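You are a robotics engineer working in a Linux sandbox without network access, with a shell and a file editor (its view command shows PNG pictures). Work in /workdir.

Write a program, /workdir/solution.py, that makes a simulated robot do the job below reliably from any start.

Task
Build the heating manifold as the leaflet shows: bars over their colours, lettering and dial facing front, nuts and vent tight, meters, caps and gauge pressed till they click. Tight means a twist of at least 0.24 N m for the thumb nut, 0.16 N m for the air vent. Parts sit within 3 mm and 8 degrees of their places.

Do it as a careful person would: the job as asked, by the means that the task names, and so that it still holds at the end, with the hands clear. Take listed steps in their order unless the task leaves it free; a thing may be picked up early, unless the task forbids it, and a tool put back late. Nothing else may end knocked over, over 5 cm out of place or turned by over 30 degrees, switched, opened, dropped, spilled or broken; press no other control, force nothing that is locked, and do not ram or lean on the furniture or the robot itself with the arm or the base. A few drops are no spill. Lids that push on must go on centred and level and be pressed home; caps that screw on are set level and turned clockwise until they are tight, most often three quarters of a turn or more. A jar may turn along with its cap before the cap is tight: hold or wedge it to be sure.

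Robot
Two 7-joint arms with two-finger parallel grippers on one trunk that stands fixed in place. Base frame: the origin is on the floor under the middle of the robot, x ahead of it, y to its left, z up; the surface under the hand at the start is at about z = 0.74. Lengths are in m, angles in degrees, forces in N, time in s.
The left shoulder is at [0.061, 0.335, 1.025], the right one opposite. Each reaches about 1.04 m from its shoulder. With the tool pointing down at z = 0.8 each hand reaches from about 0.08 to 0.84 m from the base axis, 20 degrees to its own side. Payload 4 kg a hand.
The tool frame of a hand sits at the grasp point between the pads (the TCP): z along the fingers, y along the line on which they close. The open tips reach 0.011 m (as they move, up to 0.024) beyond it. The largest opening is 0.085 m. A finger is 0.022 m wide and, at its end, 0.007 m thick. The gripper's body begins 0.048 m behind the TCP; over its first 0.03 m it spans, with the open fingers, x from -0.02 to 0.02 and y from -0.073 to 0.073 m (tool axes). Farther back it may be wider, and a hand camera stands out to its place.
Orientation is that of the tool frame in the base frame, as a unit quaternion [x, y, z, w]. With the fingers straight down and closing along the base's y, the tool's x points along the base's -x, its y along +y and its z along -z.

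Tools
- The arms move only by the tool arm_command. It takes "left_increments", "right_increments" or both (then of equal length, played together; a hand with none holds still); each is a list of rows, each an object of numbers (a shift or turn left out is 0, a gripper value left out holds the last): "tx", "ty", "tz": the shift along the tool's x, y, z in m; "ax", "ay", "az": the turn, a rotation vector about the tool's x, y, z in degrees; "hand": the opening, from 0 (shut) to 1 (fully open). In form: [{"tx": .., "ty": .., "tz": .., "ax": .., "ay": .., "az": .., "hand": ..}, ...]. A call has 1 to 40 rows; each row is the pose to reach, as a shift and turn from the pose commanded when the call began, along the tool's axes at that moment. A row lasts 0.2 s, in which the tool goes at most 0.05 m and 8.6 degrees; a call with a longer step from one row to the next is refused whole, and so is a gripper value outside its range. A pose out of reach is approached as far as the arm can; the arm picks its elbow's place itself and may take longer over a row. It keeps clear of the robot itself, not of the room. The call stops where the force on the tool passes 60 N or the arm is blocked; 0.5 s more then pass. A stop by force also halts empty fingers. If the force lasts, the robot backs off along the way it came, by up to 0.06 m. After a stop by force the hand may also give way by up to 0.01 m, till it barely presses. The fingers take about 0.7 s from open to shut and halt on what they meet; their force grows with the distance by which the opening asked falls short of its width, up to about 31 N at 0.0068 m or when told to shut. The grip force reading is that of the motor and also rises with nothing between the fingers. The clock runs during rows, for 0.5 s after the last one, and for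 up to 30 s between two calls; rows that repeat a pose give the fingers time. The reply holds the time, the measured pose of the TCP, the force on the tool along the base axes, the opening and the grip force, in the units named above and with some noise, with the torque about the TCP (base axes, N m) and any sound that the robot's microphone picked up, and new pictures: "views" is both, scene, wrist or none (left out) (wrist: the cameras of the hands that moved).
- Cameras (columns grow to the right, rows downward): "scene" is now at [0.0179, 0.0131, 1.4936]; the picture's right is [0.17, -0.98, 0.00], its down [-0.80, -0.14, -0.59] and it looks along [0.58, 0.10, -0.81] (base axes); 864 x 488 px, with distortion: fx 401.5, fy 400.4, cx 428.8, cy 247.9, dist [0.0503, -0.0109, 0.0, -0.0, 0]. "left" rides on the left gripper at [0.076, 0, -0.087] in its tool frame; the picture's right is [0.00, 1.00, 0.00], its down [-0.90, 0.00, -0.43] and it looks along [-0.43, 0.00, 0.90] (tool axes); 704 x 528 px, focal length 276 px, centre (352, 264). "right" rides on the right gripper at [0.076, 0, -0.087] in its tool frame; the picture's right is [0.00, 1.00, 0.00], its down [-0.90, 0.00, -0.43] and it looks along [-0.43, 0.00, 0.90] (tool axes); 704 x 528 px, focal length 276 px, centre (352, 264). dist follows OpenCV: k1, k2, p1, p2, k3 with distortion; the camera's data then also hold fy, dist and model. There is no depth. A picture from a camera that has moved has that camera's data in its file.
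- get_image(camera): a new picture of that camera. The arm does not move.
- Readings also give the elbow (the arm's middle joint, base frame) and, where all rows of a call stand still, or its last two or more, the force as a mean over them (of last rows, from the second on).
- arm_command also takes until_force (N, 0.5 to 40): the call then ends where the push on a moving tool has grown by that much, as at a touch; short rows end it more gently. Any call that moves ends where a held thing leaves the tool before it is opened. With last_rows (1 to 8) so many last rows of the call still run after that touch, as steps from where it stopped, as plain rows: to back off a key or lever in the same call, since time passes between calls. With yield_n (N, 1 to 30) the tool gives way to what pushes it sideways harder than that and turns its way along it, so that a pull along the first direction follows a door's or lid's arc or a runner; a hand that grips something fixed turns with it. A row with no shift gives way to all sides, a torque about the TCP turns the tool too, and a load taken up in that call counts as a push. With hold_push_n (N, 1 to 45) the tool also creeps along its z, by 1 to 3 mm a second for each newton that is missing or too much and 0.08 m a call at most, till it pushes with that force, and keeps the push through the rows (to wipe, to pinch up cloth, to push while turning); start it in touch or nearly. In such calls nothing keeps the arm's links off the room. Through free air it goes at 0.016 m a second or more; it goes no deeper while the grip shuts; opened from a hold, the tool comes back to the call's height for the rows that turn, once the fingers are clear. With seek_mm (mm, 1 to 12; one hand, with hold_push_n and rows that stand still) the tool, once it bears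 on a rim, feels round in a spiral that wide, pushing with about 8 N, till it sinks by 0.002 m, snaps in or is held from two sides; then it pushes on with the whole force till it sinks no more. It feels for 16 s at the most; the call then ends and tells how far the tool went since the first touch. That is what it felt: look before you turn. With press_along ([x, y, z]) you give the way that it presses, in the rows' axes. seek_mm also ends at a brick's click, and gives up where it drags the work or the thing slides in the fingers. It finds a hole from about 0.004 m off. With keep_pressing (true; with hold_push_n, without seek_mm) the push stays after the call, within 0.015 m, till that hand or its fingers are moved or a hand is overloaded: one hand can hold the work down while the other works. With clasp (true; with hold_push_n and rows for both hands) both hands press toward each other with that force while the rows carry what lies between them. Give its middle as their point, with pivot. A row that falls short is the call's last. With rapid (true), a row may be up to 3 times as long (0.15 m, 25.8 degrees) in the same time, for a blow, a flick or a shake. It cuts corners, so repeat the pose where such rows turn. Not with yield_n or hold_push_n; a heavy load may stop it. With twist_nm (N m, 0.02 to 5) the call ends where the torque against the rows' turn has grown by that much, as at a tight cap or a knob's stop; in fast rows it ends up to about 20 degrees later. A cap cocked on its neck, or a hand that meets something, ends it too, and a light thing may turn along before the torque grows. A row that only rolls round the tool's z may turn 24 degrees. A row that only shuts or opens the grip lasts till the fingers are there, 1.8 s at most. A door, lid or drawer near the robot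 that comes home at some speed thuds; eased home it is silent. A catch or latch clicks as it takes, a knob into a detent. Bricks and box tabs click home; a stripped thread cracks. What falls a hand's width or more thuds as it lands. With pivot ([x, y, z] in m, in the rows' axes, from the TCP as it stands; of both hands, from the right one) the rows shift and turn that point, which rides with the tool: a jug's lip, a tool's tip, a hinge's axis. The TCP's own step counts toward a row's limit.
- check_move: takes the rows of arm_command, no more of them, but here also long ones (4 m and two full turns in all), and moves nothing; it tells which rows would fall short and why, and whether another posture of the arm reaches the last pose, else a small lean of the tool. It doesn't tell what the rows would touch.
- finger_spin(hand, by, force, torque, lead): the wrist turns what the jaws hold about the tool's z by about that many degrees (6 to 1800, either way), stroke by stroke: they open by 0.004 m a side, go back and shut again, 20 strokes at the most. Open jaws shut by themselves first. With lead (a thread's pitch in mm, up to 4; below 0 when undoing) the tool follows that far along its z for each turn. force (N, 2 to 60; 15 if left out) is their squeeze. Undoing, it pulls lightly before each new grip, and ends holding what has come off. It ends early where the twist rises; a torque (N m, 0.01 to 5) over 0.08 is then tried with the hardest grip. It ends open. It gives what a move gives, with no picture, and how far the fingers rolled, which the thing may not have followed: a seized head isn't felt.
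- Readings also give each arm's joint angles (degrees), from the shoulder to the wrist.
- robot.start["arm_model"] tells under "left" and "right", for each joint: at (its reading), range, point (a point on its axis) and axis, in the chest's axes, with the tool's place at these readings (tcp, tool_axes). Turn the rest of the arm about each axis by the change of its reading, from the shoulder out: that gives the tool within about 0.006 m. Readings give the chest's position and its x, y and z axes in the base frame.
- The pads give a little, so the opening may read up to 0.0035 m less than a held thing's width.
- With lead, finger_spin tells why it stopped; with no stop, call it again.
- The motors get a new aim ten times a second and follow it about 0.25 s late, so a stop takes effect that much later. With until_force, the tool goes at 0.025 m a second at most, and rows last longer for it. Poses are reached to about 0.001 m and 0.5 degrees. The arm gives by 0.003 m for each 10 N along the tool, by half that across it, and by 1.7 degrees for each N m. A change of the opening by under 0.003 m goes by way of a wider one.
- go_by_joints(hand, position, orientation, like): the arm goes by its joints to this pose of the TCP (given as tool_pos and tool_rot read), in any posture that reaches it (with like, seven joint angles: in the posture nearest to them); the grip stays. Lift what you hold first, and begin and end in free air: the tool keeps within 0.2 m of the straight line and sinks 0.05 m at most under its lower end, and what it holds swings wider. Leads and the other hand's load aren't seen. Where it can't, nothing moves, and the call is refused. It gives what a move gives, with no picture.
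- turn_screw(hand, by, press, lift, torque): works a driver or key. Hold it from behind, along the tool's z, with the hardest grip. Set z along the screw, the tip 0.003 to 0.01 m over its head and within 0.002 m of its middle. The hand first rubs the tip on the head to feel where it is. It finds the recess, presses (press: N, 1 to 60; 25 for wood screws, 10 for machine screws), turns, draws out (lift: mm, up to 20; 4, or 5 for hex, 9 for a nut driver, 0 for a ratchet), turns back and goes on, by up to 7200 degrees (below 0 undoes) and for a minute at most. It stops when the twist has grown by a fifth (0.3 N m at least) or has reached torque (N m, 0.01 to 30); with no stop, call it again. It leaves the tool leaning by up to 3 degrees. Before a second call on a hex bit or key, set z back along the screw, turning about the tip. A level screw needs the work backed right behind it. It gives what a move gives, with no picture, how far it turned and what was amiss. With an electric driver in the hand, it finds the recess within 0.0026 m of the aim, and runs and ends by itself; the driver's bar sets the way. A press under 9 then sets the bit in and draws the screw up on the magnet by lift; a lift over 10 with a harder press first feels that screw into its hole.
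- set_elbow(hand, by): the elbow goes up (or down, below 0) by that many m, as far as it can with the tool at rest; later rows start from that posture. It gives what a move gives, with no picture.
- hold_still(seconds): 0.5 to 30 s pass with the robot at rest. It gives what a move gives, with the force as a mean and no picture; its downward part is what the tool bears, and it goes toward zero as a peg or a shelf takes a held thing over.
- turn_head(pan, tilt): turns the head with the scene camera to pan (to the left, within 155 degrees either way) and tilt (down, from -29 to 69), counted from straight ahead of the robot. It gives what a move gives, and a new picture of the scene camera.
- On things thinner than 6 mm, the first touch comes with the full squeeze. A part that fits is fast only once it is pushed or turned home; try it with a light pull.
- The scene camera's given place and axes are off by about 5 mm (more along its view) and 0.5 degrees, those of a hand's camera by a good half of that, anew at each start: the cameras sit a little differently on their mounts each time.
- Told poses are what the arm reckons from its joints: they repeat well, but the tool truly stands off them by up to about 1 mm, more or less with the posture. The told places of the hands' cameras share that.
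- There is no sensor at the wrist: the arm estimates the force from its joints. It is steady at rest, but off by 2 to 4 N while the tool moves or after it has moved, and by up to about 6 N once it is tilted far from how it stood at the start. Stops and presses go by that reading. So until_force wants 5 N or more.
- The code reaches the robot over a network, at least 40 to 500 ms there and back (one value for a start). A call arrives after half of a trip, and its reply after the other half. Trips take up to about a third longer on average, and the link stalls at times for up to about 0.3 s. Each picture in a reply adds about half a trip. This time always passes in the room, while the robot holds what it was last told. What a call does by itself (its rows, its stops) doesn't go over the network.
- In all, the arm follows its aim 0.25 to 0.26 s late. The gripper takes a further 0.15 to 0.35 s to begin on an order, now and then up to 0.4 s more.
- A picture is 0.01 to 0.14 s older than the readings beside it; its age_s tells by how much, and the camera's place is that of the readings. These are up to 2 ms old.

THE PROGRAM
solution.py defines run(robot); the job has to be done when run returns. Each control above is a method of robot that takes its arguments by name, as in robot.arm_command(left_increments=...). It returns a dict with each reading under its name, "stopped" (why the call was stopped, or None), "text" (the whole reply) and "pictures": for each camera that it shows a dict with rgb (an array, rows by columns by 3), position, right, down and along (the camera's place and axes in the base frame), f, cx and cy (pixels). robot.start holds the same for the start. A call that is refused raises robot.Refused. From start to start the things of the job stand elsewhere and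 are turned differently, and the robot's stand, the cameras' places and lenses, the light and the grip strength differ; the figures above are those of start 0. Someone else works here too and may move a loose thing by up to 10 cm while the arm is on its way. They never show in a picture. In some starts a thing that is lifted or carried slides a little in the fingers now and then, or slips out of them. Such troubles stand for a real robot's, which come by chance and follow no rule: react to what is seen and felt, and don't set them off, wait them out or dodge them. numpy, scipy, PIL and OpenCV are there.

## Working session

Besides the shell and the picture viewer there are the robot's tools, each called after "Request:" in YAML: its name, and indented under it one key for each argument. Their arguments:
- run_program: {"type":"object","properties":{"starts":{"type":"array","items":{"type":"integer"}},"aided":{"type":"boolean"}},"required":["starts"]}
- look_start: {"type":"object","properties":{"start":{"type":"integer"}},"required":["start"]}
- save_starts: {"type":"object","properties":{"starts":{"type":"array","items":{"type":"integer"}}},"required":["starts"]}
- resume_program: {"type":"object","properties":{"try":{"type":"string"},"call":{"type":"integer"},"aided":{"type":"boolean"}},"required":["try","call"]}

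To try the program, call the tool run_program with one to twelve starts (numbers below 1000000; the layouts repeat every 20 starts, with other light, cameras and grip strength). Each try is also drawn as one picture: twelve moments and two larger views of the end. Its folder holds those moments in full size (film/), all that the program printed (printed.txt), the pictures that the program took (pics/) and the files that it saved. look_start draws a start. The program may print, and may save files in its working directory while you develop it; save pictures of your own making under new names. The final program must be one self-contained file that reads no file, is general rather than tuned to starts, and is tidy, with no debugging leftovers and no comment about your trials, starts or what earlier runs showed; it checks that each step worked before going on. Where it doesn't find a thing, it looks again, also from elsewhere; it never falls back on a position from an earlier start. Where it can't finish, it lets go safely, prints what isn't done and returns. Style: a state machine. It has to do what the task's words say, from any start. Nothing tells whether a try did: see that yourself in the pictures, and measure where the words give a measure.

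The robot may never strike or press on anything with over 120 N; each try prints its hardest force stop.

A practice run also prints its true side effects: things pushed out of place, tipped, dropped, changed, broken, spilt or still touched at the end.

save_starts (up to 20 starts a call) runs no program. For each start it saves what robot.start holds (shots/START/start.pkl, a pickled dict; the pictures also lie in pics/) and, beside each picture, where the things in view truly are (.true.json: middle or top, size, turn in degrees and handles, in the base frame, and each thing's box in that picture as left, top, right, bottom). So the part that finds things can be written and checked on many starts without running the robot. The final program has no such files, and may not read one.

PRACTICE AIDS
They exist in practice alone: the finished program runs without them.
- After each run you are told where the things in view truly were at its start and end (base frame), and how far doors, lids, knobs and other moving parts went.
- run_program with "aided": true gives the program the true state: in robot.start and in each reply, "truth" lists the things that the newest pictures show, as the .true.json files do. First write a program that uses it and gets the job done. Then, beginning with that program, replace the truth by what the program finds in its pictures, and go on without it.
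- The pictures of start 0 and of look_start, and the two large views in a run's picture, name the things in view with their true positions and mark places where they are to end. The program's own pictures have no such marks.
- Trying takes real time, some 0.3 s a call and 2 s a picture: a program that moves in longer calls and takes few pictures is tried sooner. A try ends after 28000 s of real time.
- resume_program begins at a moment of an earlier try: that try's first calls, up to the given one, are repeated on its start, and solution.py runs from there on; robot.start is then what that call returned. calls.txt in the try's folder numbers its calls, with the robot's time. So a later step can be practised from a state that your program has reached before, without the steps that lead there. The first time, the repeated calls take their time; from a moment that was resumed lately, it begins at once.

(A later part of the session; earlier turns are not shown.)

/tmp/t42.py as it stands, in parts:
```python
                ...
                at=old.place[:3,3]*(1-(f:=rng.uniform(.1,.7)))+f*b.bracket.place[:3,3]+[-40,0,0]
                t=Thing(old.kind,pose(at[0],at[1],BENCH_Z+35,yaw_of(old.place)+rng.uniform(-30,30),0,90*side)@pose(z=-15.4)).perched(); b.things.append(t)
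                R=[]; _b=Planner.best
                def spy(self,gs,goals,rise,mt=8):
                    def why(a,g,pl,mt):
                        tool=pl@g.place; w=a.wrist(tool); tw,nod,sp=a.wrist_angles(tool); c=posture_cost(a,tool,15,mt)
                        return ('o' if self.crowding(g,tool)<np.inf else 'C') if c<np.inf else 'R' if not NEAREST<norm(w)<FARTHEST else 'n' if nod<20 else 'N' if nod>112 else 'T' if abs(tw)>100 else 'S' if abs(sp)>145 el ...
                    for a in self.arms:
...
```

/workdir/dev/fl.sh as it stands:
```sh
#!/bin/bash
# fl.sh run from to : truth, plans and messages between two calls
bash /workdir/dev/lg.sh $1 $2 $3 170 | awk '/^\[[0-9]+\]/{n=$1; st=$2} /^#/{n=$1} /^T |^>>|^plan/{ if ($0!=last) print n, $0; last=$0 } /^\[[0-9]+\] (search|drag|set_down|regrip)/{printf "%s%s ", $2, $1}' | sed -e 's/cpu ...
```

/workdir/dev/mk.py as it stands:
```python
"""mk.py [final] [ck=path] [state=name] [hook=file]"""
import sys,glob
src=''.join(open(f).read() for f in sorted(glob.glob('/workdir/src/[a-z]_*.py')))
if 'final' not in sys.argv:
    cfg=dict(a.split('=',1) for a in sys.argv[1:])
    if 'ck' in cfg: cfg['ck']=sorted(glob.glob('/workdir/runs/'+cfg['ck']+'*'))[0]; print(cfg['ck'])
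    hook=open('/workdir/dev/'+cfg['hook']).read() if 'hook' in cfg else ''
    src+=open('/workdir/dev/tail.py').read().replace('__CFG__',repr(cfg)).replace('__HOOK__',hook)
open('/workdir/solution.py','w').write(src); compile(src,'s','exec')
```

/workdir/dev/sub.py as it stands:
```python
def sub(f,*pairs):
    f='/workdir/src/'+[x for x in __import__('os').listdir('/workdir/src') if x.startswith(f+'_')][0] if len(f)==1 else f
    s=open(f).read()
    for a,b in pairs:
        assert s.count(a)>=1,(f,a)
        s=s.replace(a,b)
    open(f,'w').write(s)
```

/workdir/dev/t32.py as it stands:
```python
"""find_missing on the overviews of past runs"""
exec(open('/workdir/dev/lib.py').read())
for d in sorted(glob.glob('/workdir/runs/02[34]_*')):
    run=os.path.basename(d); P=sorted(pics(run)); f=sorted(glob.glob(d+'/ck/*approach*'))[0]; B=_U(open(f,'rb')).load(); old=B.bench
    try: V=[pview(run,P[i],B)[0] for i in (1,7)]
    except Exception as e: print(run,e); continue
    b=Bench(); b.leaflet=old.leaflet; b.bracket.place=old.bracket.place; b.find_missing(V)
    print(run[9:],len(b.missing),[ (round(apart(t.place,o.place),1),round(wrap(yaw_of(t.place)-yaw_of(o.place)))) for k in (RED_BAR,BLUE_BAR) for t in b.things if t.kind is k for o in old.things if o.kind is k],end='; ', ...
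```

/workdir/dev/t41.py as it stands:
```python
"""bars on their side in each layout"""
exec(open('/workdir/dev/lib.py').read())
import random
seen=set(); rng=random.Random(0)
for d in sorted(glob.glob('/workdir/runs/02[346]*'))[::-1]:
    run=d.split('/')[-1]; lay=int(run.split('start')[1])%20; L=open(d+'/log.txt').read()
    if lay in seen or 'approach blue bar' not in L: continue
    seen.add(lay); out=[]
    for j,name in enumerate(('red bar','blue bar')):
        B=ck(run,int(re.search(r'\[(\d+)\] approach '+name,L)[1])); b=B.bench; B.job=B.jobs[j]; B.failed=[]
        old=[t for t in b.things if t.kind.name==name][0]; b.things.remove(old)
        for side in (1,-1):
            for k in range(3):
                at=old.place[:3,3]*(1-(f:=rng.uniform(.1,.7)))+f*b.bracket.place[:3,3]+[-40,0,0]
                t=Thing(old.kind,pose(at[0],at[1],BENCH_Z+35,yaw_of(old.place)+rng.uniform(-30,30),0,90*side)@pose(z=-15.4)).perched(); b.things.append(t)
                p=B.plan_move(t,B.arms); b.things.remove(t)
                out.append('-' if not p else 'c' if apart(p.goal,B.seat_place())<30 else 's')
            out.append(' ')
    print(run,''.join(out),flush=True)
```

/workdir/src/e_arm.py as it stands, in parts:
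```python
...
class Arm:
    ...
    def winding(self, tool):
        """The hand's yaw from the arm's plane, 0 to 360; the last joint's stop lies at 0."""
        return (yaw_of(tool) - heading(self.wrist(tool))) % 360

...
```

```bash
cd /workdir; cat > /tmp/e7.py <<'EOF'
import sys; sys.path.insert(0,'/workdir/dev')
from sub import sub
sub('f',('''    if tilt > 1 or abs(twist) > 100 or not 20 <= nod <= 112 or abs(spin) > 145 or not 35 <= arm.winding(tool) <= 325:
        return np.inf
    return 20 * tilt + 80 * tilt ** 2 + (spin / 60) ** 2 + (twist / 40) ** 2 + (across / 100) ** 2
''','''    wrung = abs(twist) > 100
    if tilt > 1 or not 20 <= nod <= 112 or abs(spin) > 145 - 35 * wrung or not 35 <= arm.winding(tool) <= 325:
        return np.inf
    return 20 * tilt + 80 * tilt ** 2 + (spin / 60) ** 2 + (twist / 40) ** 2 + (across / 100) ** 2 + 300 * wrung
'''),
('''+ 300 * wrung''','''+ 300 * wrung if abs(twist) < 155 else np.inf'''))
EOF
python /tmp/e7.py; sed -i "s/'T' if abs(tw)>100/'T' if abs(tw)>155/; s/abs(sp)>145/abs(sp)>110/; s/BENCH_Z+35/BENCH_Z+45/" /tmp/t42.py; sed -i "s/BENCH_Z+35/BENCH_Z+45/" dev/t41.py; python /tmp/t42.py
```

```text
026_start309 c-- --- --- --- 
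    red bar 1 ['o:RRT', 'o:RRT', 'R:RRR', 'R:RRR']
    red bar -1 ['o:oTR', 'o:oTR', 'R:oRR', 'R:SRR']
    blue bar 1 ['o:RRTRT', 'o:RRTRT', 'o:RRRRR', 'o:RRRRR']
    blue bar -1 ['C:CTRTR', 'C:CTRTR', 'C:CRRRR', 'C:SRRRR']
026_start306 --- c-c --- --- 
    red bar 1 ['C:RRT', 'C:RRT', 'R:RRR', 'R:RRR']
    red bar -1 ['C:WTR', 'C:oTR', 'C:oRR', 'C:WRR']
    blue bar 1 ['C:RRTRT', 'C:RRTRT', 'C:RRRRR', 'C:RRRRR']
    blue bar -1 ['o:CTRTR', 'o:CTRTR', 'o:CRRRR', 'R:SRRRR']
026_start305 --- --c --- --- 
026_start303 ccc -cc ccc --- 
    red bar 1 ['o:RRT', 'o:RRT', 'o:RRR', 'R:RRR']
    red bar -1 ['C:oTR', 'C:oTR', 'R:oRR', 'R:SRR']
    blue bar 1 ['C:RRTRT', 'C:RRTRT', 'C:RRRRR', 'R:RRRRR']
    blue bar -1 ['C:CTRTR', 'C:CTRTR', 'C:CRRRR', 'C:SRRRR']
026_start217 --- -c- --- --- 
026_start12 c-- --- ccc --- 
026_start119 -cc ccc ccc sss 
026_start118 -c- --- cc- --- 
    red bar 1 ['o:RRT', 'o:RRT', 'o:RRR', 'o:RRR']
    red bar -1 ['o:oTR', 'o:oTR', 'o:oRR', 'R:oRR']
    blue bar 1 ['o:RRTRT', 'o:RRTRT', 'o:RRRRR', 'o:RRRRR']
    blue bar -1 ['o:STRTR', 'o:CTRTR', 'o:CRRRR', 'o:SRRRR']
026_start116 --- c-c --- --- 
026_start114 cc- -cc ccc --- 
    red bar 1 ['C:RRT', 'C:RRT', 'C:RRR', 'C:RRR']
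    red bar -1 ['C:WTR', 'C:oTR', 'C:oRR', 'C:oRR']
    blue bar 1 ['C:RRTRT', 'C:RRTRT', 'C:RRRRR', 'C:RRRRR']
    blue bar -1 ['o:STRTR', 'o:CTRTR', 'o:CRRRR', 'o:SRRRR']
024_start313 --- --c --- --- 
024_start310 --- cc- --- --- 
024_start308 --c cc- --- --- 
024_start307 --- --- --- --- 
024_start304 --- --- -cc --- 
024_start302 --c c-- ccc sss 
024_start301 ccc c-c ccc --- 
    red bar 1 ['C:RRC', 'C:RRC', 'C:RRR', 'R:RRR']
    red bar -1 ['C:oCR', 'C:oCR', 'R:oRR', 'R:SRR']
    blue bar 1 ['o:RRoRo', 'o:RRoRo', 'R:RRRRR', 'R:RRRRR']
    blue bar -1 ['o:CoRoR', 'o:CoRoR', 'R:CRRRR', 'R:SRRRR']
024_start300 --- -c- sss sss 
    red bar 1 ['o:RRT', 'o:RRT', 'R:RRR', 'R:RRR']
    red bar -1 ['o:WTR', 'o:oTR', 'R:oRR', 'R:WRR']
    blue bar 1 ['o:RRTRT', 'o:RRTRT', 'o:RRRRR', 'o:RRRRR']
    blue bar -1 ['o:CTRTR', 'o:CTRTR', 'R:CRRRR', 'R:SRRRR']
023_start215 --- ccc --- --- 
023_start211 --- cc- --- --- 
```

```bash
cd /workdir; cat > /tmp/e8.py <<'EOF'
import sys; sys.path.insert(0,'/workdir/dev')
from sub import sub
sub('f',('''    wrung = abs(twist) > 100
    if tilt > 1 or not 20 <= nod <= 112 or abs(spin) > 145 - 35 * wrung or not 35 <= arm.winding(tool) <= 325:
        return np.inf
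    return 20 * tilt + 80 * tilt ** 2 + (spin / 60) ** 2 + (twist / 40) ** 2 + (across / 100) ** 2 + 300 * wrung if abs(twist) < 155 else np.inf
''','''    if tilt > 1 or abs(twist) > 100 or not 20 <= nod <= 112 or abs(spin) > 145 or not 35 <= arm.winding(tool) <= 325:
        return np.inf
    return 20 * tilt + 80 * tilt ** 2 + (spin / 60) ** 2 + (twist / 40) ** 2 + (across / 100) ** 2
'''))
EOF
python /tmp/e8.py; export OMP_NUM_THREADS=1 OPENBLAS_NUM_THREADS=1; cat dev/t25.py | head -20; (timeout 400 python dev/t25.py 023_start200 023_start207 023_start212 > /tmp/o0 2>&1 & timeout 400 python dev/t32.py > /tmp/o1 2>&1; wait); tail -12 /tmp/o0 /tmp/o1 | cut -c1-220; python dev/mk.py; bash dev/fl.sh 024_start309 35 70 | head -20
```

```text
# nominal planning: replay the plan of every 'choose' checkpoint with the present planner
exec(open('/workdir/dev/lib.py').read())
for run in sys.argv[1:]:
    out=[]
    for f in sorted(glob.glob(f'/workdir/runs/{run}/ck/*approach*')):
        try: B=_U(open(f,'rb')).load()
        except Exception as e: out.append('?'); continue
        B.plan.thing.kind=KINDS[B.plan.thing.kind.name]
        p=B.plan_move(B.plan.thing,B.arms)
        out.append('NONE:'+B.job.name if not p else ('r' if p.result else '.')+('' if bool(p.result)==bool(B.plan.result) else '!'))
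    print(run,''.join(out),flush=True)
[39] plan left blue bar [674,393,768,-90,0] 270 lean 0  
#41 plan left blue bar [674,395,768,-90,0] 270 lean 0  
#45 T blue bar [674,395,802,-90,0]
[46] T blue bar [630,332,776,-136,9]
[46] T clamp strap [548,318,748,-28,0]
#47 >> blue bar: stopped in row 16 : the held thing left the tool
[50] plan left blue bar [674,395,768,-90,0] 270 lean 0  
#52 >> blue bar: the blue bar is not where it was
#52 plan left blue bar [674,395,768,-90,0] 270 lean 0  
search[52] search[53] search[54] search[55] search[56] search[57] search[58] search[59] search[60] [61] >> HOOK skip blue bar not found
search[61] search[62] search[63] search[64] search[66] search[68] 
tail: option used in invalid context -- 1
```

```bash
cat /tmp/o0; tail -n 15 /tmp/o1 | cut -c1-200
```

```text
023_start200 ...........rr.rr.rr...........
023_start207 .........rrr............
023_start212 ..r..................
200 0 [(np.float64(0.0), 0), (np.float64(0.0), 0)]; 202 0 [(np.float64(0.0), 0), (np.float64(0.0), 0)]; 203 0 [(np.float64(0.0), 0), (np.float64(0.0), 0)]; 206 0 [(np.float64(0.0), 0), (np.float64(0.0
```

Request:
run_program:
  starts: [400,401,402,403,404,405,406,407,408,409,410,411]
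  aided: false

```text
start 400: the program ran to its end; ended at 1185 s after 476 calls; force stops 0; side effects: none; picture: runs/027_start400/film.png
truly, at the start (base frame, m): manifold bracket middle [0.616, 0.057, 0.789], turned -87.0 degrees; red manifold bar middle [0.738, 0.44, 0.78], turned -97.0 degrees; blue manifold bar middle [0.666, 0.449, 0.78], turned -97.0 degrees; clamp strap middle [0.464, 0.347, 0.748], turned 85.0 degrees; clamp strap middle [0.363, 0.064, 0.748], turned -169.0 degrees; red lock collar middle [0.482, 0.123, 0.752], turned 165.0 degrees; valve insert middle [0.438, -0.07, 0.755], turned 133.0 degrees; red lock collar middle [0.493, -0.203, 0.752], turned -5.0 degrees; valve insert middle [0.809, -0.411, 0.755], turned -171.0 degrees; red lock collar middle [0.826, -0.283, 0.752], turned -145.0 degrees; valve insert middle [0.638, -0.136, 0.755], turned -61.0 degrees; thumb nut middle [0.437, 0.448, 0.749], turned -100.0 degrees; thumb nut middle [0.545, 0.473, 0.749], turned -97.0 degrees; flow meter middle [0.735, -0.2, 0.775], turned -93.0 degrees; blue valve cap middle [0.561, -0.182, 0.759], turned 29.0 degrees; flow meter middle [0.732, -0.26, 0.775], turned -93.0 degrees
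truly, at the end (base frame, m): manifold bracket middle [0.616, 0.057, 0.789], turned -87.0 degrees; red manifold bar middle [0.571, 0.055, 0.794], turned -87.0 degrees; blue manifold bar middle [0.661, 0.059, 0.794], turned -87.0 degrees; clamp strap middle [0.61, 0.182, 0.814], turned 93.0 degrees; clamp strap middle [0.623, -0.068, 0.814], turned 93.0 degrees; red lock collar middle [0.567, 0.132, 0.824], turned 154.0 degrees; red lock collar middle [0.57, 0.083, 0.824], turned 43.0 degrees; red lock collar middle [0.573, 0.033, 0.824], turned -82.0 degrees; thumb nut middle [0.622, -0.068, 0.831], turned 149.0 degrees; thumb nut middle [0.609, 0.181, 0.831], turned -176.0 degrees; flow meter middle [0.567, 0.133, 0.844], turned -86.0 degrees; blue valve cap middle [0.656, 0.137, 0.831], turned 18.0 degrees; flow meter middle [0.569, 0.083, 0.844], turned -25.0 degrees; blue valve cap middle [0.659, 0.087, 0.831], turned -34.0 degrees; flow meter middle [0.572, 0.033, 0.844], turned -86.0 degrees; blue valve cap middle [0.662, 0.037, 0.831], turned -7.0 degrees
The manifold is built.

start 401: the program ran to its end; ended at 1355 s after 529 calls; force stops 0; side effects: none; picture: runs/027_start401/film.png
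truly, at the start (base frame, m): manifold bracket middle [0.591, 0.057, 0.789], turned -24.0 degrees; red manifold bar middle [0.781, 0.37, 0.78], turned -88.0 degrees; blue manifold bar middle [0.709, 0.368, 0.78], turned -88.0 degrees; clamp strap middle [0.403, 0.309, 0.748], turned 70.0 degrees; clamp strap middle [0.426, 0.468, 0.748], turned 157.0 degrees; red lock collar middle [0.778, -0.419, 0.752], turned -118.0 degrees; valve insert middle [0.427, -0.342, 0.755], turned 29.0 degrees; red lock collar middle [0.564, -0.418, 0.752], turned -127.0 degrees; valve insert middle [0.884, -0.25, 0.755], turned -89.0 degrees; red lock collar middle [0.386, -0.224, 0.752], turned 114.0 degrees; valve insert middle [0.53, -0.119, 0.755], turned 7.0 degrees; thumb nut middle [0.556, 0.373, 0.749], turned -59.0 degrees; thumb nut middle [0.624, 0.341, 0.749], turned -22.0 degrees; flow meter middle [0.776, -0.133, 0.775], turned -92.0 degrees; blue valve cap middle [0.593, -0.142, 0.759], turned -92.0 degrees; flow meter middle [0.774, -0.193, 0.775], turned -92.0 degrees
truly, at the end (base frame, m): manifold bracket middle [0.591, 0.057, 0.789], turned -24.0 degrees; red manifold bar middle [0.573, 0.016, 0.794], turned -24.0 degrees; blue manifold bar middle [0.61, 0.098, 0.794], turned -24.0 degrees; clamp strap middle [0.478, 0.107, 0.814], turned -24.0 degrees; clamp strap middle [0.706, 0.006, 0.814], turned 156.0 degrees; red lock collar middle [0.593, 0.007, 0.824], turned -112.0 degrees; red lock collar middle [0.548, 0.028, 0.824], turned -106.0 degrees; red lock collar middle [0.503, 0.048, 0.824], turned 105.0 degrees; thumb nut middle [0.705, 0.006, 0.831], turned -144.0 degrees; thumb nut middle [0.477, 0.108, 0.831], turned -105.0 degrees; flow meter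 middle [0.502, 0.048, 0.844], turned -85.0 degrees; blue valve cap middle [0.539, 0.13, 0.831], turned -101.0 degrees; flow meter middle [0.548, 0.028, 0.844], turned -23.0 degrees; blue valve cap middle [0.63, 0.089, 0.831], turned -82.0 degrees; flow meter middle [0.593, 0.007, 0.844], turned -146.0 degrees; blue valve cap middle [0.584, 0.109, 0.831], turned -93.0 degrees
insert 2: stopped in row 8 (right hand): the held thing left the tool; the commanded pose is now the measured one
insert 2: the fingers are 0 mm apart, and not on the part
insert 2: the insert on its side is not where it was
The manifold is built.

start 402: the program ran to its end; ended at 1377 s after 504 calls; force stops 0; side effects: none; picture: runs/027_start402/film.png
truly, at the start (base frame, m): manifold bracket middle [0.57, -0.075, 0.789], turned 24.0 degrees; red manifold bar middle [0.795, 0.257, 0.78], turned -90.0 degrees; blue manifold bar middle [0.723, 0.257, 0.78], turned -90.0 degrees; clamp strap middle [0.493, 0.174, 0.748], turned -124.0 degrees; clamp strap middle [0.387, 0.295, 0.748], turned -164.0 degrees; red lock collar middle [0.497, -0.346, 0.752], turned 43.0 degrees; valve insert middle [0.888, -0.392, 0.755], turned 96.0 degrees; red lock collar middle [0.524, -0.414, 0.752], turned -54.0 degrees; valve insert middle [0.603, -0.342, 0.755], turned 17.0 degrees; red lock collar middle [0.54, -0.569, 0.752], turned 121.0 degrees; valve insert middle [0.392, -0.339, 0.755], turned -92.0 degrees; thumb nut middle [0.5, 0.26, 0.749], turned -149.0 degrees; thumb nut middle [0.538, 0.333, 0.749], turned -142.0 degrees; flow meter middle [0.786, -0.331, 0.775], turned -88.0 degrees; blue valve cap middle [0.69, -0.253, 0.759], turned -7.0 degrees; flow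 meter middle [0.788, -0.391, 0.775], turned -88.0 degrees
truly, at the end (base frame, m): manifold bracket middle [0.57, -0.075, 0.789], turned 24.0 degrees; red manifold bar middle [0.587, -0.117, 0.794], turned 24.0 degrees; blue manifold bar middle [0.552, -0.035, 0.794], turned 24.0 degrees; clamp strap middle [0.457, -0.127, 0.814], turned -156.0 degrees; clamp strap middle [0.684, -0.026, 0.814], turned 24.0 degrees; red lock collar middle [0.516, -0.149, 0.824], turned 68.0 degrees; red lock collar middle [0.562, -0.129, 0.824], turned -15.0 degrees; red lock collar middle [0.608, -0.108, 0.824], turned 175.0 degrees; thumb nut middle [0.456, -0.126, 0.831], turned 128.0 degrees; thumb nut middle [0.684, -0.024, 0.831], turned 164.0 degrees; flow meter middle [0.516, -0.149, 0.844], turned -36.0 degrees; blue valve cap middle [0.481, -0.066, 0.831], turned 32.0 degrees; flow meter middle [0.562, -0.128, 0.844], turned -36.0 degrees; blue valve cap middle [0.527, -0.046, 0.831], turned 27.0 degrees; flow meter middle [0.607, -0.108, 0.844], turned -36.0 degrees; blue valve cap middle [0.572, -0.026, 0.831], turned -56.0 degrees
insert 3: stopped in row 18 (right hand): the held thing left the tool; the commanded pose is now the measured one
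The manifold is built.

start 403: the program ran to its end; ended at 313 s after 134 calls; force stops 0; side effects: none; picture: runs/027_start403/film.png
truly, at the start (base frame, m): manifold bracket middle [0.408, 0.132, 0.789], turned -165.0 degrees; red manifold bar middle [0.729, 0.401, 0.78], turned -87.0 degrees; blue manifold bar middle [0.658, 0.397, 0.78], turned -87.0 degrees; clamp strap middle [0.65, 0.027, 0.748], turned 42.0 degrees; clamp strap middle [0.438, 0.393, 0.748], turned -42.0 degrees; red lock collar middle [0.421, -0.117, 0.752], turned 107.0 degrees; valve insert middle [0.498, -0.084, 0.755], turned 162.0 degrees; red lock collar middle [0.657, -0.513, 0.752], turned 167.0 degrees; valve insert middle [0.621, -0.091, 0.755], turned 92.0 degrees; red lock collar middle [0.388, -0.434, 0.752], turned -59.0 degrees; valve insert middle [0.566, -0.434, 0.755], turned -85.0 degrees; thumb nut middle [0.581, 0.332, 0.749], turned -94.0 degrees; thumb nut middle [0.464, 0.291, 0.749], turned -79.0 degrees; flow meter middle [0.722, -0.233, 0.775], turned -85.0 degrees; blue valve cap middle [0.564, -0.247, 0.759], turned -97.0 degrees; flow meter middle [0.727, -0.292, 0.775], turned -85.0 degrees
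truly, at the end (base frame, m): manifold bracket middle [0.408, 0.132, 0.789], turned -165.0 degrees; red manifold bar middle [0.728, 0.403, 0.786], turned -86.0 degrees; blue manifold bar middle [0.657, 0.397, 0.78], turned -87.0 degrees; clamp strap middle [0.65, 0.027, 0.748], turned 42.0 degrees; clamp strap middle [0.438, 0.393, 0.748], turned -42.0 degrees; red lock collar middle [0.421, -0.117, 0.752], turned 107.0 degrees; valve insert middle [0.498, -0.084, 0.755], turned 162.0 degrees; red lock collar middle [0.657, -0.513, 0.752], turned 167.0 degrees; valve insert middle [0.621, -0.091, 0.755], turned 92.0 degrees; red lock collar middle [0.388, -0.434, 0.752], turned -59.0 degrees; valve insert middle [0.566, -0.434, 0.755], turned -85.0 degrees; thumb nut middle [0.44, -0.021, 0.749], turned -125.0 degrees; thumb nut middle [0.464, 0.291, 0.749], turned -79.0 degrees; flow meter middle [0.722, -0.233, 0.775], turned -85.0 degrees; blue valve cap middle [0.564, -0.247, 0.759], turned -97.0 degrees; flow meter middle [0.727, -0.292, 0.775], turned -85.0 degrees
red bar: stopped in row 11 (left hand): the held thing left the tool; the commanded pose is now the measured one
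red bar: stopped in row 11 (left hand): the arm was blocked (upper arm on something outside); the commanded pose is now the measured one
red bar: the red bar is not where it was
red bar: stopped in row 11 (left hand): the arm was blocked (upper arm on something outside); the commanded pose is now the measured one
red bar: no red bar can be taken hold of
red bar: no red bar can be taken hold of
Not done: red bar, blue bar, strap 1, strap 2, thumb nut 1, thumb nut 2, insert 1, insert 2, insert 3, cap 1, cap 2, cap 3, air vent, meter 1, meter 2, meter 3, collar 1, collar 2, collar 3, gauge

start 404: the program ran to its end; ended at 1251 s after 483 calls; force stops 0; side effects: none; picture: runs/027_start404/film.png
truly, at the start (base frame, m): manifold bracket middle [0.492, -0.035, 0.789], turned 88.0 degrees; red manifold bar middle [0.746, 0.295, 0.78], turned -90.0 degrees; blue manifold bar middle [0.674, 0.295, 0.78], turned -90.0 degrees; clamp strap middle [0.44, 0.17, 0.748], turned -86.0 degrees; clamp strap middle [0.59, 0.199, 0.748], turned -26.0 degrees; red lock collar middle [0.374, -0.373, 0.752], turned -91.0 degrees; valve insert middle [0.824, -0.366, 0.755], turned 40.0 degrees; red lock collar middle [0.724, -0.064, 0.752], turned -176.0 degrees; valve insert middle [0.665, -0.059, 0.755], turned -53.0 degrees; red lock collar middle [0.462, -0.394, 0.752], turned 138.0 degrees; valve insert middle [0.757, -0.16, 0.755], turned 35.0 degrees; thumb nut middle [0.429, 0.307, 0.749], turned -126.0 degrees; thumb nut middle [0.59, 0.317, 0.749], turned -146.0 degrees; flow meter middle [0.729, -0.289, 0.775], turned -90.0 degrees; blue valve cap middle [0.502, -0.287, 0.759], turned -99.0 degrees; flow meter middle [0.729, -0.349, 0.775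], turned -90.0 degrees
truly, at the end (base frame, m): manifold bracket middle [0.492, -0.035, 0.789], turned 88.0 degrees; red manifold bar middle [0.537, -0.036, 0.794], turned 88.0 degrees; blue manifold bar middle [0.447, -0.034, 0.794], turned 88.0 degrees; clamp strap middle [0.488, -0.16, 0.814], turned 89.0 degrees; clamp strap middle [0.496, 0.09, 0.814], turned -92.0 degrees; red lock collar middle [0.539, -0.014, 0.824], turned -32.0 degrees; red lock collar middle [0.535, -0.114, 0.824], turned -134.0 degrees; red lock collar middle [0.536, -0.064, 0.824], turned -169.0 degrees; thumb nut middle [0.488, -0.16, 0.831], turned 130.0 degrees; thumb nut middle [0.495, 0.09, 0.831], turned 117.0 degrees; flow meter middle [0.535, -0.114, 0.844], turned -93.0 degrees; blue valve cap middle [0.445, -0.112, 0.831], turned -41.0 degrees; flow meter middle [0.536, -0.064, 0.844], turned -30.0 degrees; blue valve cap middle [0.447, -0.062, 0.831], turned -19.0 degrees; flow meter middle [0.538, -0.014, 0.844], turned 28.0 degrees; blue valve cap middle [0.448, -0.012, 0.831], turned 76.0 degrees
collar 2: the collar is not where it was
The manifold is built.

start 405: the program ran to its end; ended at 1248 s after 459 calls; force stops 0; side effects: none; picture: runs/027_start405/film.png
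truly, at the start (base frame, m): manifold bracket middle [0.572, 0.041, 0.789], turned -88.0 degrees; red manifold bar middle [0.733, 0.396, 0.78], turned -94.0 degrees; blue manifold bar middle [0.661, 0.4, 0.78], turned -94.0 degrees; clamp strap middle [0.404, 0.081, 0.748], turned -136.0 degrees; clamp strap middle [0.49, 0.283, 0.748], turned -4.0 degrees; red lock collar middle [0.554, -0.425, 0.752], turned 115.0 degrees; valve insert middle [0.492, -0.278, 0.755], turned 47.0 degrees; red lock collar middle [0.737, 0.024, 0.752], turned -145.0 degrees; valve insert middle [0.806, -0.271, 0.755], turned -172.0 degrees; red lock collar middle [0.674, -0.481, 0.752], turned 35.0 degrees; valve insert middle [0.714, 0.138, 0.755], turned -103.0 degrees; thumb nut middle [0.472, 0.396, 0.749], turned -120.0 degrees; thumb nut middle [0.538, 0.489, 0.749], turned -69.0 degrees; flow meter middle [0.731, -0.175, 0.775], turned -90.0 degrees; blue valve cap middle [0.511, -0.201, 0.759], turned 54.0 degrees; flow meter middle [0.732, -0.235, 0.775], turned -90.0 degrees
truly, at the end (base frame, m): manifold bracket middle [0.572, 0.041, 0.789], turned -88.0 degrees; red manifold bar middle [0.528, 0.039, 0.794], turned -88.0 degrees; blue manifold bar middle [0.618, 0.042, 0.794], turned -88.0 degrees; clamp strap middle [0.578, -0.085, 0.814], turned -88.0 degrees; clamp strap middle [0.569, 0.165, 0.814], turned 92.0 degrees; red lock collar middle [0.527, 0.067, 0.824], turned -162.0 degrees; red lock collar middle [0.525, 0.118, 0.824], turned -172.0 degrees; red lock collar middle [0.529, 0.018, 0.824], turned 112.0 degrees; thumb nut middle [0.568, 0.165, 0.831], turned 164.0 degrees; thumb nut middle [0.577, -0.084, 0.831], turned -175.0 degrees; flow meter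 middle [0.525, 0.117, 0.844], turned -88.0 degrees; blue valve cap middle [0.615, 0.12, 0.831], turned 47.0 degrees; flow meter middle [0.527, 0.067, 0.844], turned -29.0 degrees; blue valve cap middle [0.617, 0.07, 0.831], turned -46.0 degrees; flow meter middle [0.529, 0.017, 0.844], turned -89.0 degrees; blue valve cap middle [0.618, 0.02, 0.831], turned -33.0 degrees
The manifold is built.

start 406: the program ran to its end; ended at 1195 s after 459 calls; force stops 0; side effects: none; picture: runs/027_start406/film.png
truly, at the start (base frame, m): manifold bracket middle [0.577, 0.062, 0.789], turned -92.0 degrees; red manifold bar middle [0.748, 0.447, 0.78], turned -80.0 degrees; blue manifold bar middle [0.677, 0.435, 0.78], turned -80.0 degrees; clamp strap middle [0.367, 0.219, 0.748], turned -107.0 degrees; clamp strap middle [0.498, 0.311, 0.748], turned -33.0 degrees; red lock collar middle [0.445, 0.101, 0.752], turned 98.0 degrees; valve insert middle [0.717, -0.471, 0.755], turned -37.0 degrees; red lock collar middle [0.435, -0.008, 0.752], turned 13.0 degrees; valve insert middle [0.722, -0.012, 0.755], turned -62.0 degrees; red lock collar middle [0.325, -0.123, 0.752], turned -119.0 degrees; valve insert middle [0.343, -0.007, 0.755], turned -4.0 degrees; thumb nut middle [0.391, 0.366, 0.749], turned -129.0 degrees; thumb nut middle [0.572, 0.411, 0.749], turned -116.0 degrees; flow meter middle [0.747, -0.204, 0.775], turned -94.0 degrees; blue valve cap middle [0.522, -0.153, 0.759], turned -58.0 degrees; flow meter middle [0.743, -0.264, 0.775], turned -94.0 degrees
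truly, at the end (base frame, m): manifold bracket middle [0.577, 0.062, 0.789], turned -92.0 degrees; red manifold bar middle [0.532, 0.065, 0.794], turned -92.0 degrees; blue manifold bar middle [0.622, 0.061, 0.794], turned -92.0 degrees; clamp strap middle [0.573, -0.063, 0.814], turned -92.0 degrees; clamp strap middle [0.583, 0.187, 0.814], turned -92.0 degrees; red lock collar middle [0.536, 0.143, 0.824], turned 96.0 degrees; red lock collar middle [0.534, 0.092, 0.824], turned -5.0 degrees; red lock collar middle [0.532, 0.043, 0.824], turned -105.0 degrees; thumb nut middle [0.572, -0.063, 0.831], turned 177.0 degrees; thumb nut middle [0.582, 0.187, 0.831], turned 163.0 degrees; flow meter middle [0.535, 0.143, 0.844], turned -32.0 degrees; blue valve cap middle [0.625, 0.139, 0.831], turned -76.0 degrees; flow meter middle [0.533, 0.093, 0.844], turned -33.0 degrees; blue valve cap middle [0.623, 0.089, 0.831], turned -54.0 degrees; flow meter middle [0.532, 0.043, 0.844], turned -92.0 degrees; blue valve cap middle [0.621, 0.039, 0.831], turned -16.0 degrees
The manifold is built.

start 407: the program ran to its end; ended at 1197 s after 477 calls; force stops 0; side effects: none; picture: runs/027_start407/film.png
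truly, at the start (base frame, m): manifold bracket middle [0.45, 0.115, 0.789], turned -102.0 degrees; red manifold bar middle [0.782, 0.339, 0.78], turned -90.0 degrees; blue manifold bar middle [0.71, 0.339, 0.78], turned -90.0 degrees; clamp strap middle [0.52, 0.333, 0.748], turned 101.0 degrees; clamp strap middle [0.687, 0.131, 0.748], turned 76.0 degrees; red lock collar middle [0.62, -0.085, 0.752], turned -176.0 degrees; valve insert middle [0.878, -0.343, 0.755], turned 45.0 degrees; red lock collar middle [0.608, -0.002, 0.752], turned -104.0 degrees; valve insert middle [0.701, -0.027, 0.755], turned -151.0 degrees; red lock collar middle [0.604, -0.265, 0.752], turned -104.0 degrees; valve insert middle [0.557, -0.221, 0.755], turned 83.0 degrees; thumb nut middle [0.534, 0.489, 0.749], turned -65.0 degrees; thumb nut middle [0.597, 0.479, 0.749], turned -85.0 degrees; flow meter middle [0.782, -0.175, 0.775], turned -90.0 degrees; blue valve cap middle [0.591, -0.155, 0.759], turned -65.0 degrees; flow meter middle [0.782, -0.235, 0.775], turned -90.0 degrees
truly, at the end (base frame, m): manifold bracket middle [0.45, 0.114, 0.789], turned -102.0 degrees; red manifold bar middle [0.405, 0.124, 0.794], turned -102.0 degrees; blue manifold bar middle [0.494, 0.105, 0.794], turned -102.0 degrees; clamp strap middle [0.477, 0.237, 0.814], turned 78.0 degrees; clamp strap middle [0.423, -0.007, 0.814], turned 78.0 degrees; red lock collar middle [0.412, 0.151, 0.824], turned 141.0 degrees; red lock collar middle [0.422, 0.201, 0.824], turned -146.0 degrees; red lock collar middle [0.401, 0.103, 0.824], turned -57.0 degrees; thumb nut middle [0.476, 0.237, 0.831], turned -143.0 degrees; thumb nut middle [0.423, -0.008, 0.831], turned 161.0 degrees; flow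 meter middle [0.422, 0.2, 0.844], turned -43.0 degrees; blue valve cap middle [0.5, 0.132, 0.831], turned -31.0 degrees; flow meter middle [0.411, 0.152, 0.844], turned -43.0 degrees; blue valve cap middle [0.51, 0.181, 0.831], turned -114.0 degrees; flow meter middle [0.401, 0.103, 0.844], turned 19.0 degrees; blue valve cap middle [0.489, 0.083, 0.831], turned -78.0 degrees
strap 1: the fingers are 0 mm apart, and not on the part
strap 1: the strap is not where it was
The manifold is built.

start 408: the program ran to its end; ended at 1285 s after 474 calls; force stops 0; side effects: none; picture: runs/027_start408/film.png
truly, at the start (base frame, m): manifold bracket middle [0.48, 0.028, 0.789], turned 39.0 degrees; red manifold bar middle [0.786, 0.275, 0.78], turned -94.0 degrees; blue manifold bar middle [0.714, 0.28, 0.78], turned -94.0 degrees; clamp strap middle [0.454, 0.411, 0.748], turned -168.0 degrees; clamp strap middle [0.554, 0.302, 0.748], turned 100.0 degrees; red lock collar middle [0.507, -0.263, 0.752], turned 152.0 degrees; valve insert middle [0.459, -0.368, 0.755], turned 61.0 degrees; red lock collar middle [0.884, -0.411, 0.752], turned 86.0 degrees; valve insert middle [0.765, 0.019, 0.755], turned 161.0 degrees; red lock collar middle [0.439, -0.304, 0.752], turned 103.0 degrees; valve insert middle [0.682, -0.344, 0.755], turned -31.0 degrees; thumb nut middle [0.566, 0.399, 0.749], turned -96.0 degrees; thumb nut middle [0.618, 0.423, 0.749], turned -107.0 degrees; flow meter middle [0.782, -0.225, 0.775], turned -90.0 degrees; blue valve cap middle [0.637, -0.236, 0.759], turned 19.0 degrees; flow meter middle [0.782, -0.285, 0.775], turned -90.0 degrees
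truly, at the end (base frame, m): manifold bracket middle [0.48, 0.028, 0.789], turned 39.0 degrees; red manifold bar middle [0.508, -0.008, 0.794], turned 39.0 degrees; blue manifold bar middle [0.451, 0.063, 0.794], turned 39.0 degrees; clamp strap middle [0.576, 0.106, 0.814], turned -141.0 degrees; clamp strap middle [0.383, -0.052, 0.814], turned 39.0 degrees; red lock collar middle [0.448, -0.057, 0.824], turned 175.0 degrees; red lock collar middle [0.526, 0.006, 0.824], turned 125.0 degrees; red lock collar middle [0.487, -0.025, 0.824], turned 143.0 degrees; thumb nut middle [0.383, -0.051, 0.831], turned 156.0 degrees; thumb nut middle [0.577, 0.107, 0.831], turned 160.0 degrees; flow meter middle [0.448, -0.057, 0.844], turned -24.0 degrees; blue valve cap middle [0.391, 0.013, 0.831], turned 43.0 degrees; flow meter middle [0.486, -0.025, 0.844], turned -25.0 degrees; blue valve cap middle [0.429, 0.045, 0.831], turned -44.0 degrees; flow meter middle [0.525, 0.006, 0.844], turned -23.0 degrees; blue valve cap middle [0.468, 0.076, 0.831], turned -73.0 degrees
The manifold is built.

start 409: the program ran to its end; ended at 1162 s after 473 calls; force stops 0; side effects: none; picture: runs/027_start409/film.png
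truly, at the start (base frame, m): manifold bracket middle [0.549, 0.049, 0.789], turned 67.0 degrees; red manifold bar middle [0.746, 0.395, 0.78], turned -90.0 degrees; blue manifold bar middle [0.674, 0.395, 0.78], turned -90.0 degrees; clamp strap middle [0.513, 0.555, 0.748], turned -165.0 degrees; clamp strap middle [0.551, 0.315, 0.748], turned -24.0 degrees; red lock collar middle [0.371, -0.285, 0.752], turned 170.0 degrees; valve insert middle [0.715, 0.07, 0.755], turned 141.0 degrees; red lock collar middle [0.83, -0.231, 0.752], turned -81.0 degrees; valve insert middle [0.734, -0.081, 0.755], turned -19.0 degrees; red lock collar middle [0.469, -0.393, 0.752], turned -8.0 degrees; valve insert middle [0.83, -0.282, 0.755], turned 29.0 degrees; thumb nut middle [0.433, 0.456, 0.749], turned -77.0 degrees; thumb nut middle [0.455, 0.352, 0.749], turned -103.0 degrees; flow meter middle [0.733, -0.201, 0.775], turned -96.0 degrees; blue valve cap middle [0.505, -0.172, 0.759], turned -57.0 degrees; flow meter middle [0.726, -0.261, 0.775], turned -96.0 degrees
truly, at the end (base frame, m): manifold bracket middle [0.549, 0.049, 0.789], turned 67.0 degrees; red manifold bar middle [0.59, 0.032, 0.794], turned 67.0 degrees; blue manifold bar middle [0.507, 0.066, 0.794], turned 67.0 degrees; clamp strap middle [0.598, 0.164, 0.814], turned 67.0 degrees; clamp strap middle [0.501, -0.067, 0.814], turned -113.0 degrees; red lock collar middle [0.56, -0.041, 0.824], turned -152.0 degrees; red lock collar middle [0.58, 0.006, 0.824], turned -47.0 degrees; red lock collar middle [0.599, 0.052, 0.824], turned 45.0 degrees; thumb nut middle [0.597, 0.165, 0.831], turned -167.0 degrees; thumb nut middle [0.5, -0.066, 0.831], turned 171.0 degrees; flow meter middle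 [0.56, -0.04, 0.844], turned -52.0 degrees; blue valve cap middle [0.477, -0.005, 0.831], turned -35.0 degrees; flow meter middle [0.579, 0.006, 0.844], turned -53.0 degrees; blue valve cap middle [0.497, 0.041, 0.831], turned -47.0 degrees; flow meter middle [0.598, 0.052, 0.844], turned -113.0 degrees; blue valve cap middle [0.516, 0.087, 0.831], turned -71.0 degrees
The manifold is built.

start 410: the program ran to its end; ended at 1311 s after 491 calls; force stops 0; side effects: none; picture: runs/027_start410/film.png
truly, at the start (base frame, m): manifold bracket middle [0.63, -0.044, 0.789], turned -88.0 degrees; red manifold bar middle [0.791, 0.29, 0.78], turned -90.0 degrees; blue manifold bar middle [0.719, 0.29, 0.78], turned -90.0 degrees; clamp strap middle [0.47, 0.111, 0.748], turned 14.0 degrees; clamp strap middle [0.763, -0.006, 0.748], turned 12.0 degrees; red lock collar middle [0.541, -0.465, 0.752], turned 113.0 degrees; valve insert middle [0.458, -0.092, 0.755], turned -64.0 degrees; red lock collar middle [0.444, -0.376, 0.752], turned 71.0 degrees; valve insert middle [0.791, -0.115, 0.755], turned -129.0 degrees; red lock collar middle [0.659, -0.555, 0.752], turned 89.0 degrees; valve insert middle [0.831, -0.399, 0.755], turned -131.0 degrees; thumb nut middle [0.625, 0.231, 0.749], turned -12.0 degrees; thumb nut middle [0.654, 0.348, 0.749], turned -59.0 degrees; flow meter middle [0.76, -0.279, 0.775], turned -90.0 degrees; blue valve cap middle [0.63, -0.275, 0.759], turned -66.0 degrees; flow meter middle [0.76, -0.339, 0.775], turned -90.0 degrees
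truly, at the end (base frame, m): manifold bracket middle [0.63, -0.044, 0.789], turned -88.0 degrees; red manifold bar middle [0.586, -0.046, 0.794], turned -88.0 degrees; blue manifold bar middle [0.676, -0.044, 0.794], turned -88.0 degrees; clamp strap middle [0.627, 0.08, 0.814], turned 90.0 degrees; clamp strap middle [0.635, -0.169, 0.814], turned 92.0 degrees; red lock collar middle [0.585, -0.018, 0.824], turned -170.0 degrees; valve insert middle [0.674, -0.016, 0.828], turned -89.0 degrees; red lock collar middle [0.584, 0.032, 0.824], turned 133.0 degrees; valve insert middle [0.673, 0.034, 0.828], turned -88.0 degrees; red lock collar middle [0.587, -0.067, 0.824], turned 167.0 degrees; thumb nut middle [0.626, 0.08, 0.831], turned -72.0 degrees; thumb nut middle [0.634, -0.169, 0.831], turned -145.0 degrees; flow meter middle [0.583, 0.032, 0.844], turned -89.0 degrees; blue valve cap middle [0.673, 0.034, 0.831], turned -22.0 degrees; flow meter middle [0.585, -0.018, 0.844], turned -29.0 degrees; blue valve cap middle [0.675, -0.016, 0.831], turned -40.0 degrees
red bar: stopped in row 7 (left hand): the held thing left the tool; the commanded pose is now the measured one
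insert 1: the insert is not where it was
The manifold is built.

start 411: the program ran to its end; ended at 1335 s after 463 calls; force stops 0; side effects: none; picture: runs/027_start411/film.png
truly, at the start (base frame, m): manifold bracket middle [0.572, 0.059, 0.789], turned -91.0 degrees; red manifold bar middle [0.754, 0.448, 0.78], turned -85.0 degrees; blue manifold bar middle [0.682, 0.442, 0.78], turned -85.0 degrees; clamp strap middle [0.459, 0.382, 0.748], turned 114.0 degrees; clamp strap middle [0.725, 0.028, 0.748], turned -150.0 degrees; red lock collar middle [0.485, -0.189, 0.752], turned 147.0 degrees; valve insert middle [0.781, -0.344, 0.755], turned -153.0 degrees; red lock collar middle [0.789, -0.23, 0.752], turned 111.0 degrees; valve insert middle [0.414, 0.057, 0.755], turned -18.0 degrees; red lock collar middle [0.403, -0.323, 0.752], turned -82.0 degrees; valve insert middle [0.497, -0.264, 0.755], turned -108.0 degrees; thumb nut middle [0.462, 0.462, 0.749], turned -52.0 degrees; thumb nut middle [0.567, 0.456, 0.749], turned -170.0 degrees; flow meter middle [0.723, -0.166, 0.775], turned -92.0 degrees; blue valve cap middle [0.585, -0.131, 0.759], turned -89.0 degrees; flow meter middle [0.721, -0.226, 0.775], turned -92.0 degrees
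truly, at the end (base frame, m): manifold bracket middle [0.572, 0.059, 0.789], turned -91.0 degrees; red manifold bar middle [0.527, 0.059, 0.794], turned -91.0 degrees; blue manifold bar middle [0.618, 0.059, 0.794], turned -91.0 degrees; clamp strap middle [0.571, -0.066, 0.814], turned 89.0 degrees; clamp strap middle [0.574, 0.184, 0.814], turned -90.0 degrees; red lock collar middle [0.528, 0.137, 0.824], turned -169.0 degrees; valve insert middle [0.617, 0.037, 0.828], turned -152.0 degrees; red lock collar middle [0.528, 0.086, 0.824], turned 170.0 degrees; red lock collar middle [0.528, 0.036, 0.824], turned -22.0 degrees; valve insert middle [0.618, 0.087, 0.828], turned -32.0 degrees; thumb nut middle [0.571, -0.066, 0.831], turned -154.0 degrees; thumb nut middle [0.574, 0.184, 0.831], turned 102.0 degrees; flow meter middle [0.528, 0.137, 0.844], turned -31.0 degrees; blue valve cap middle [0.619, 0.137, 0.831], turned -60.0 degrees; flow meter middle [0.528, 0.087, 0.844], turned -30.0 degrees; blue valve cap middle [0.618, 0.087, 0.831], turned -54.0 degrees
insert 2: the insert is not where it was
insert 2: the insert is not where it was
The manifold is built.
```

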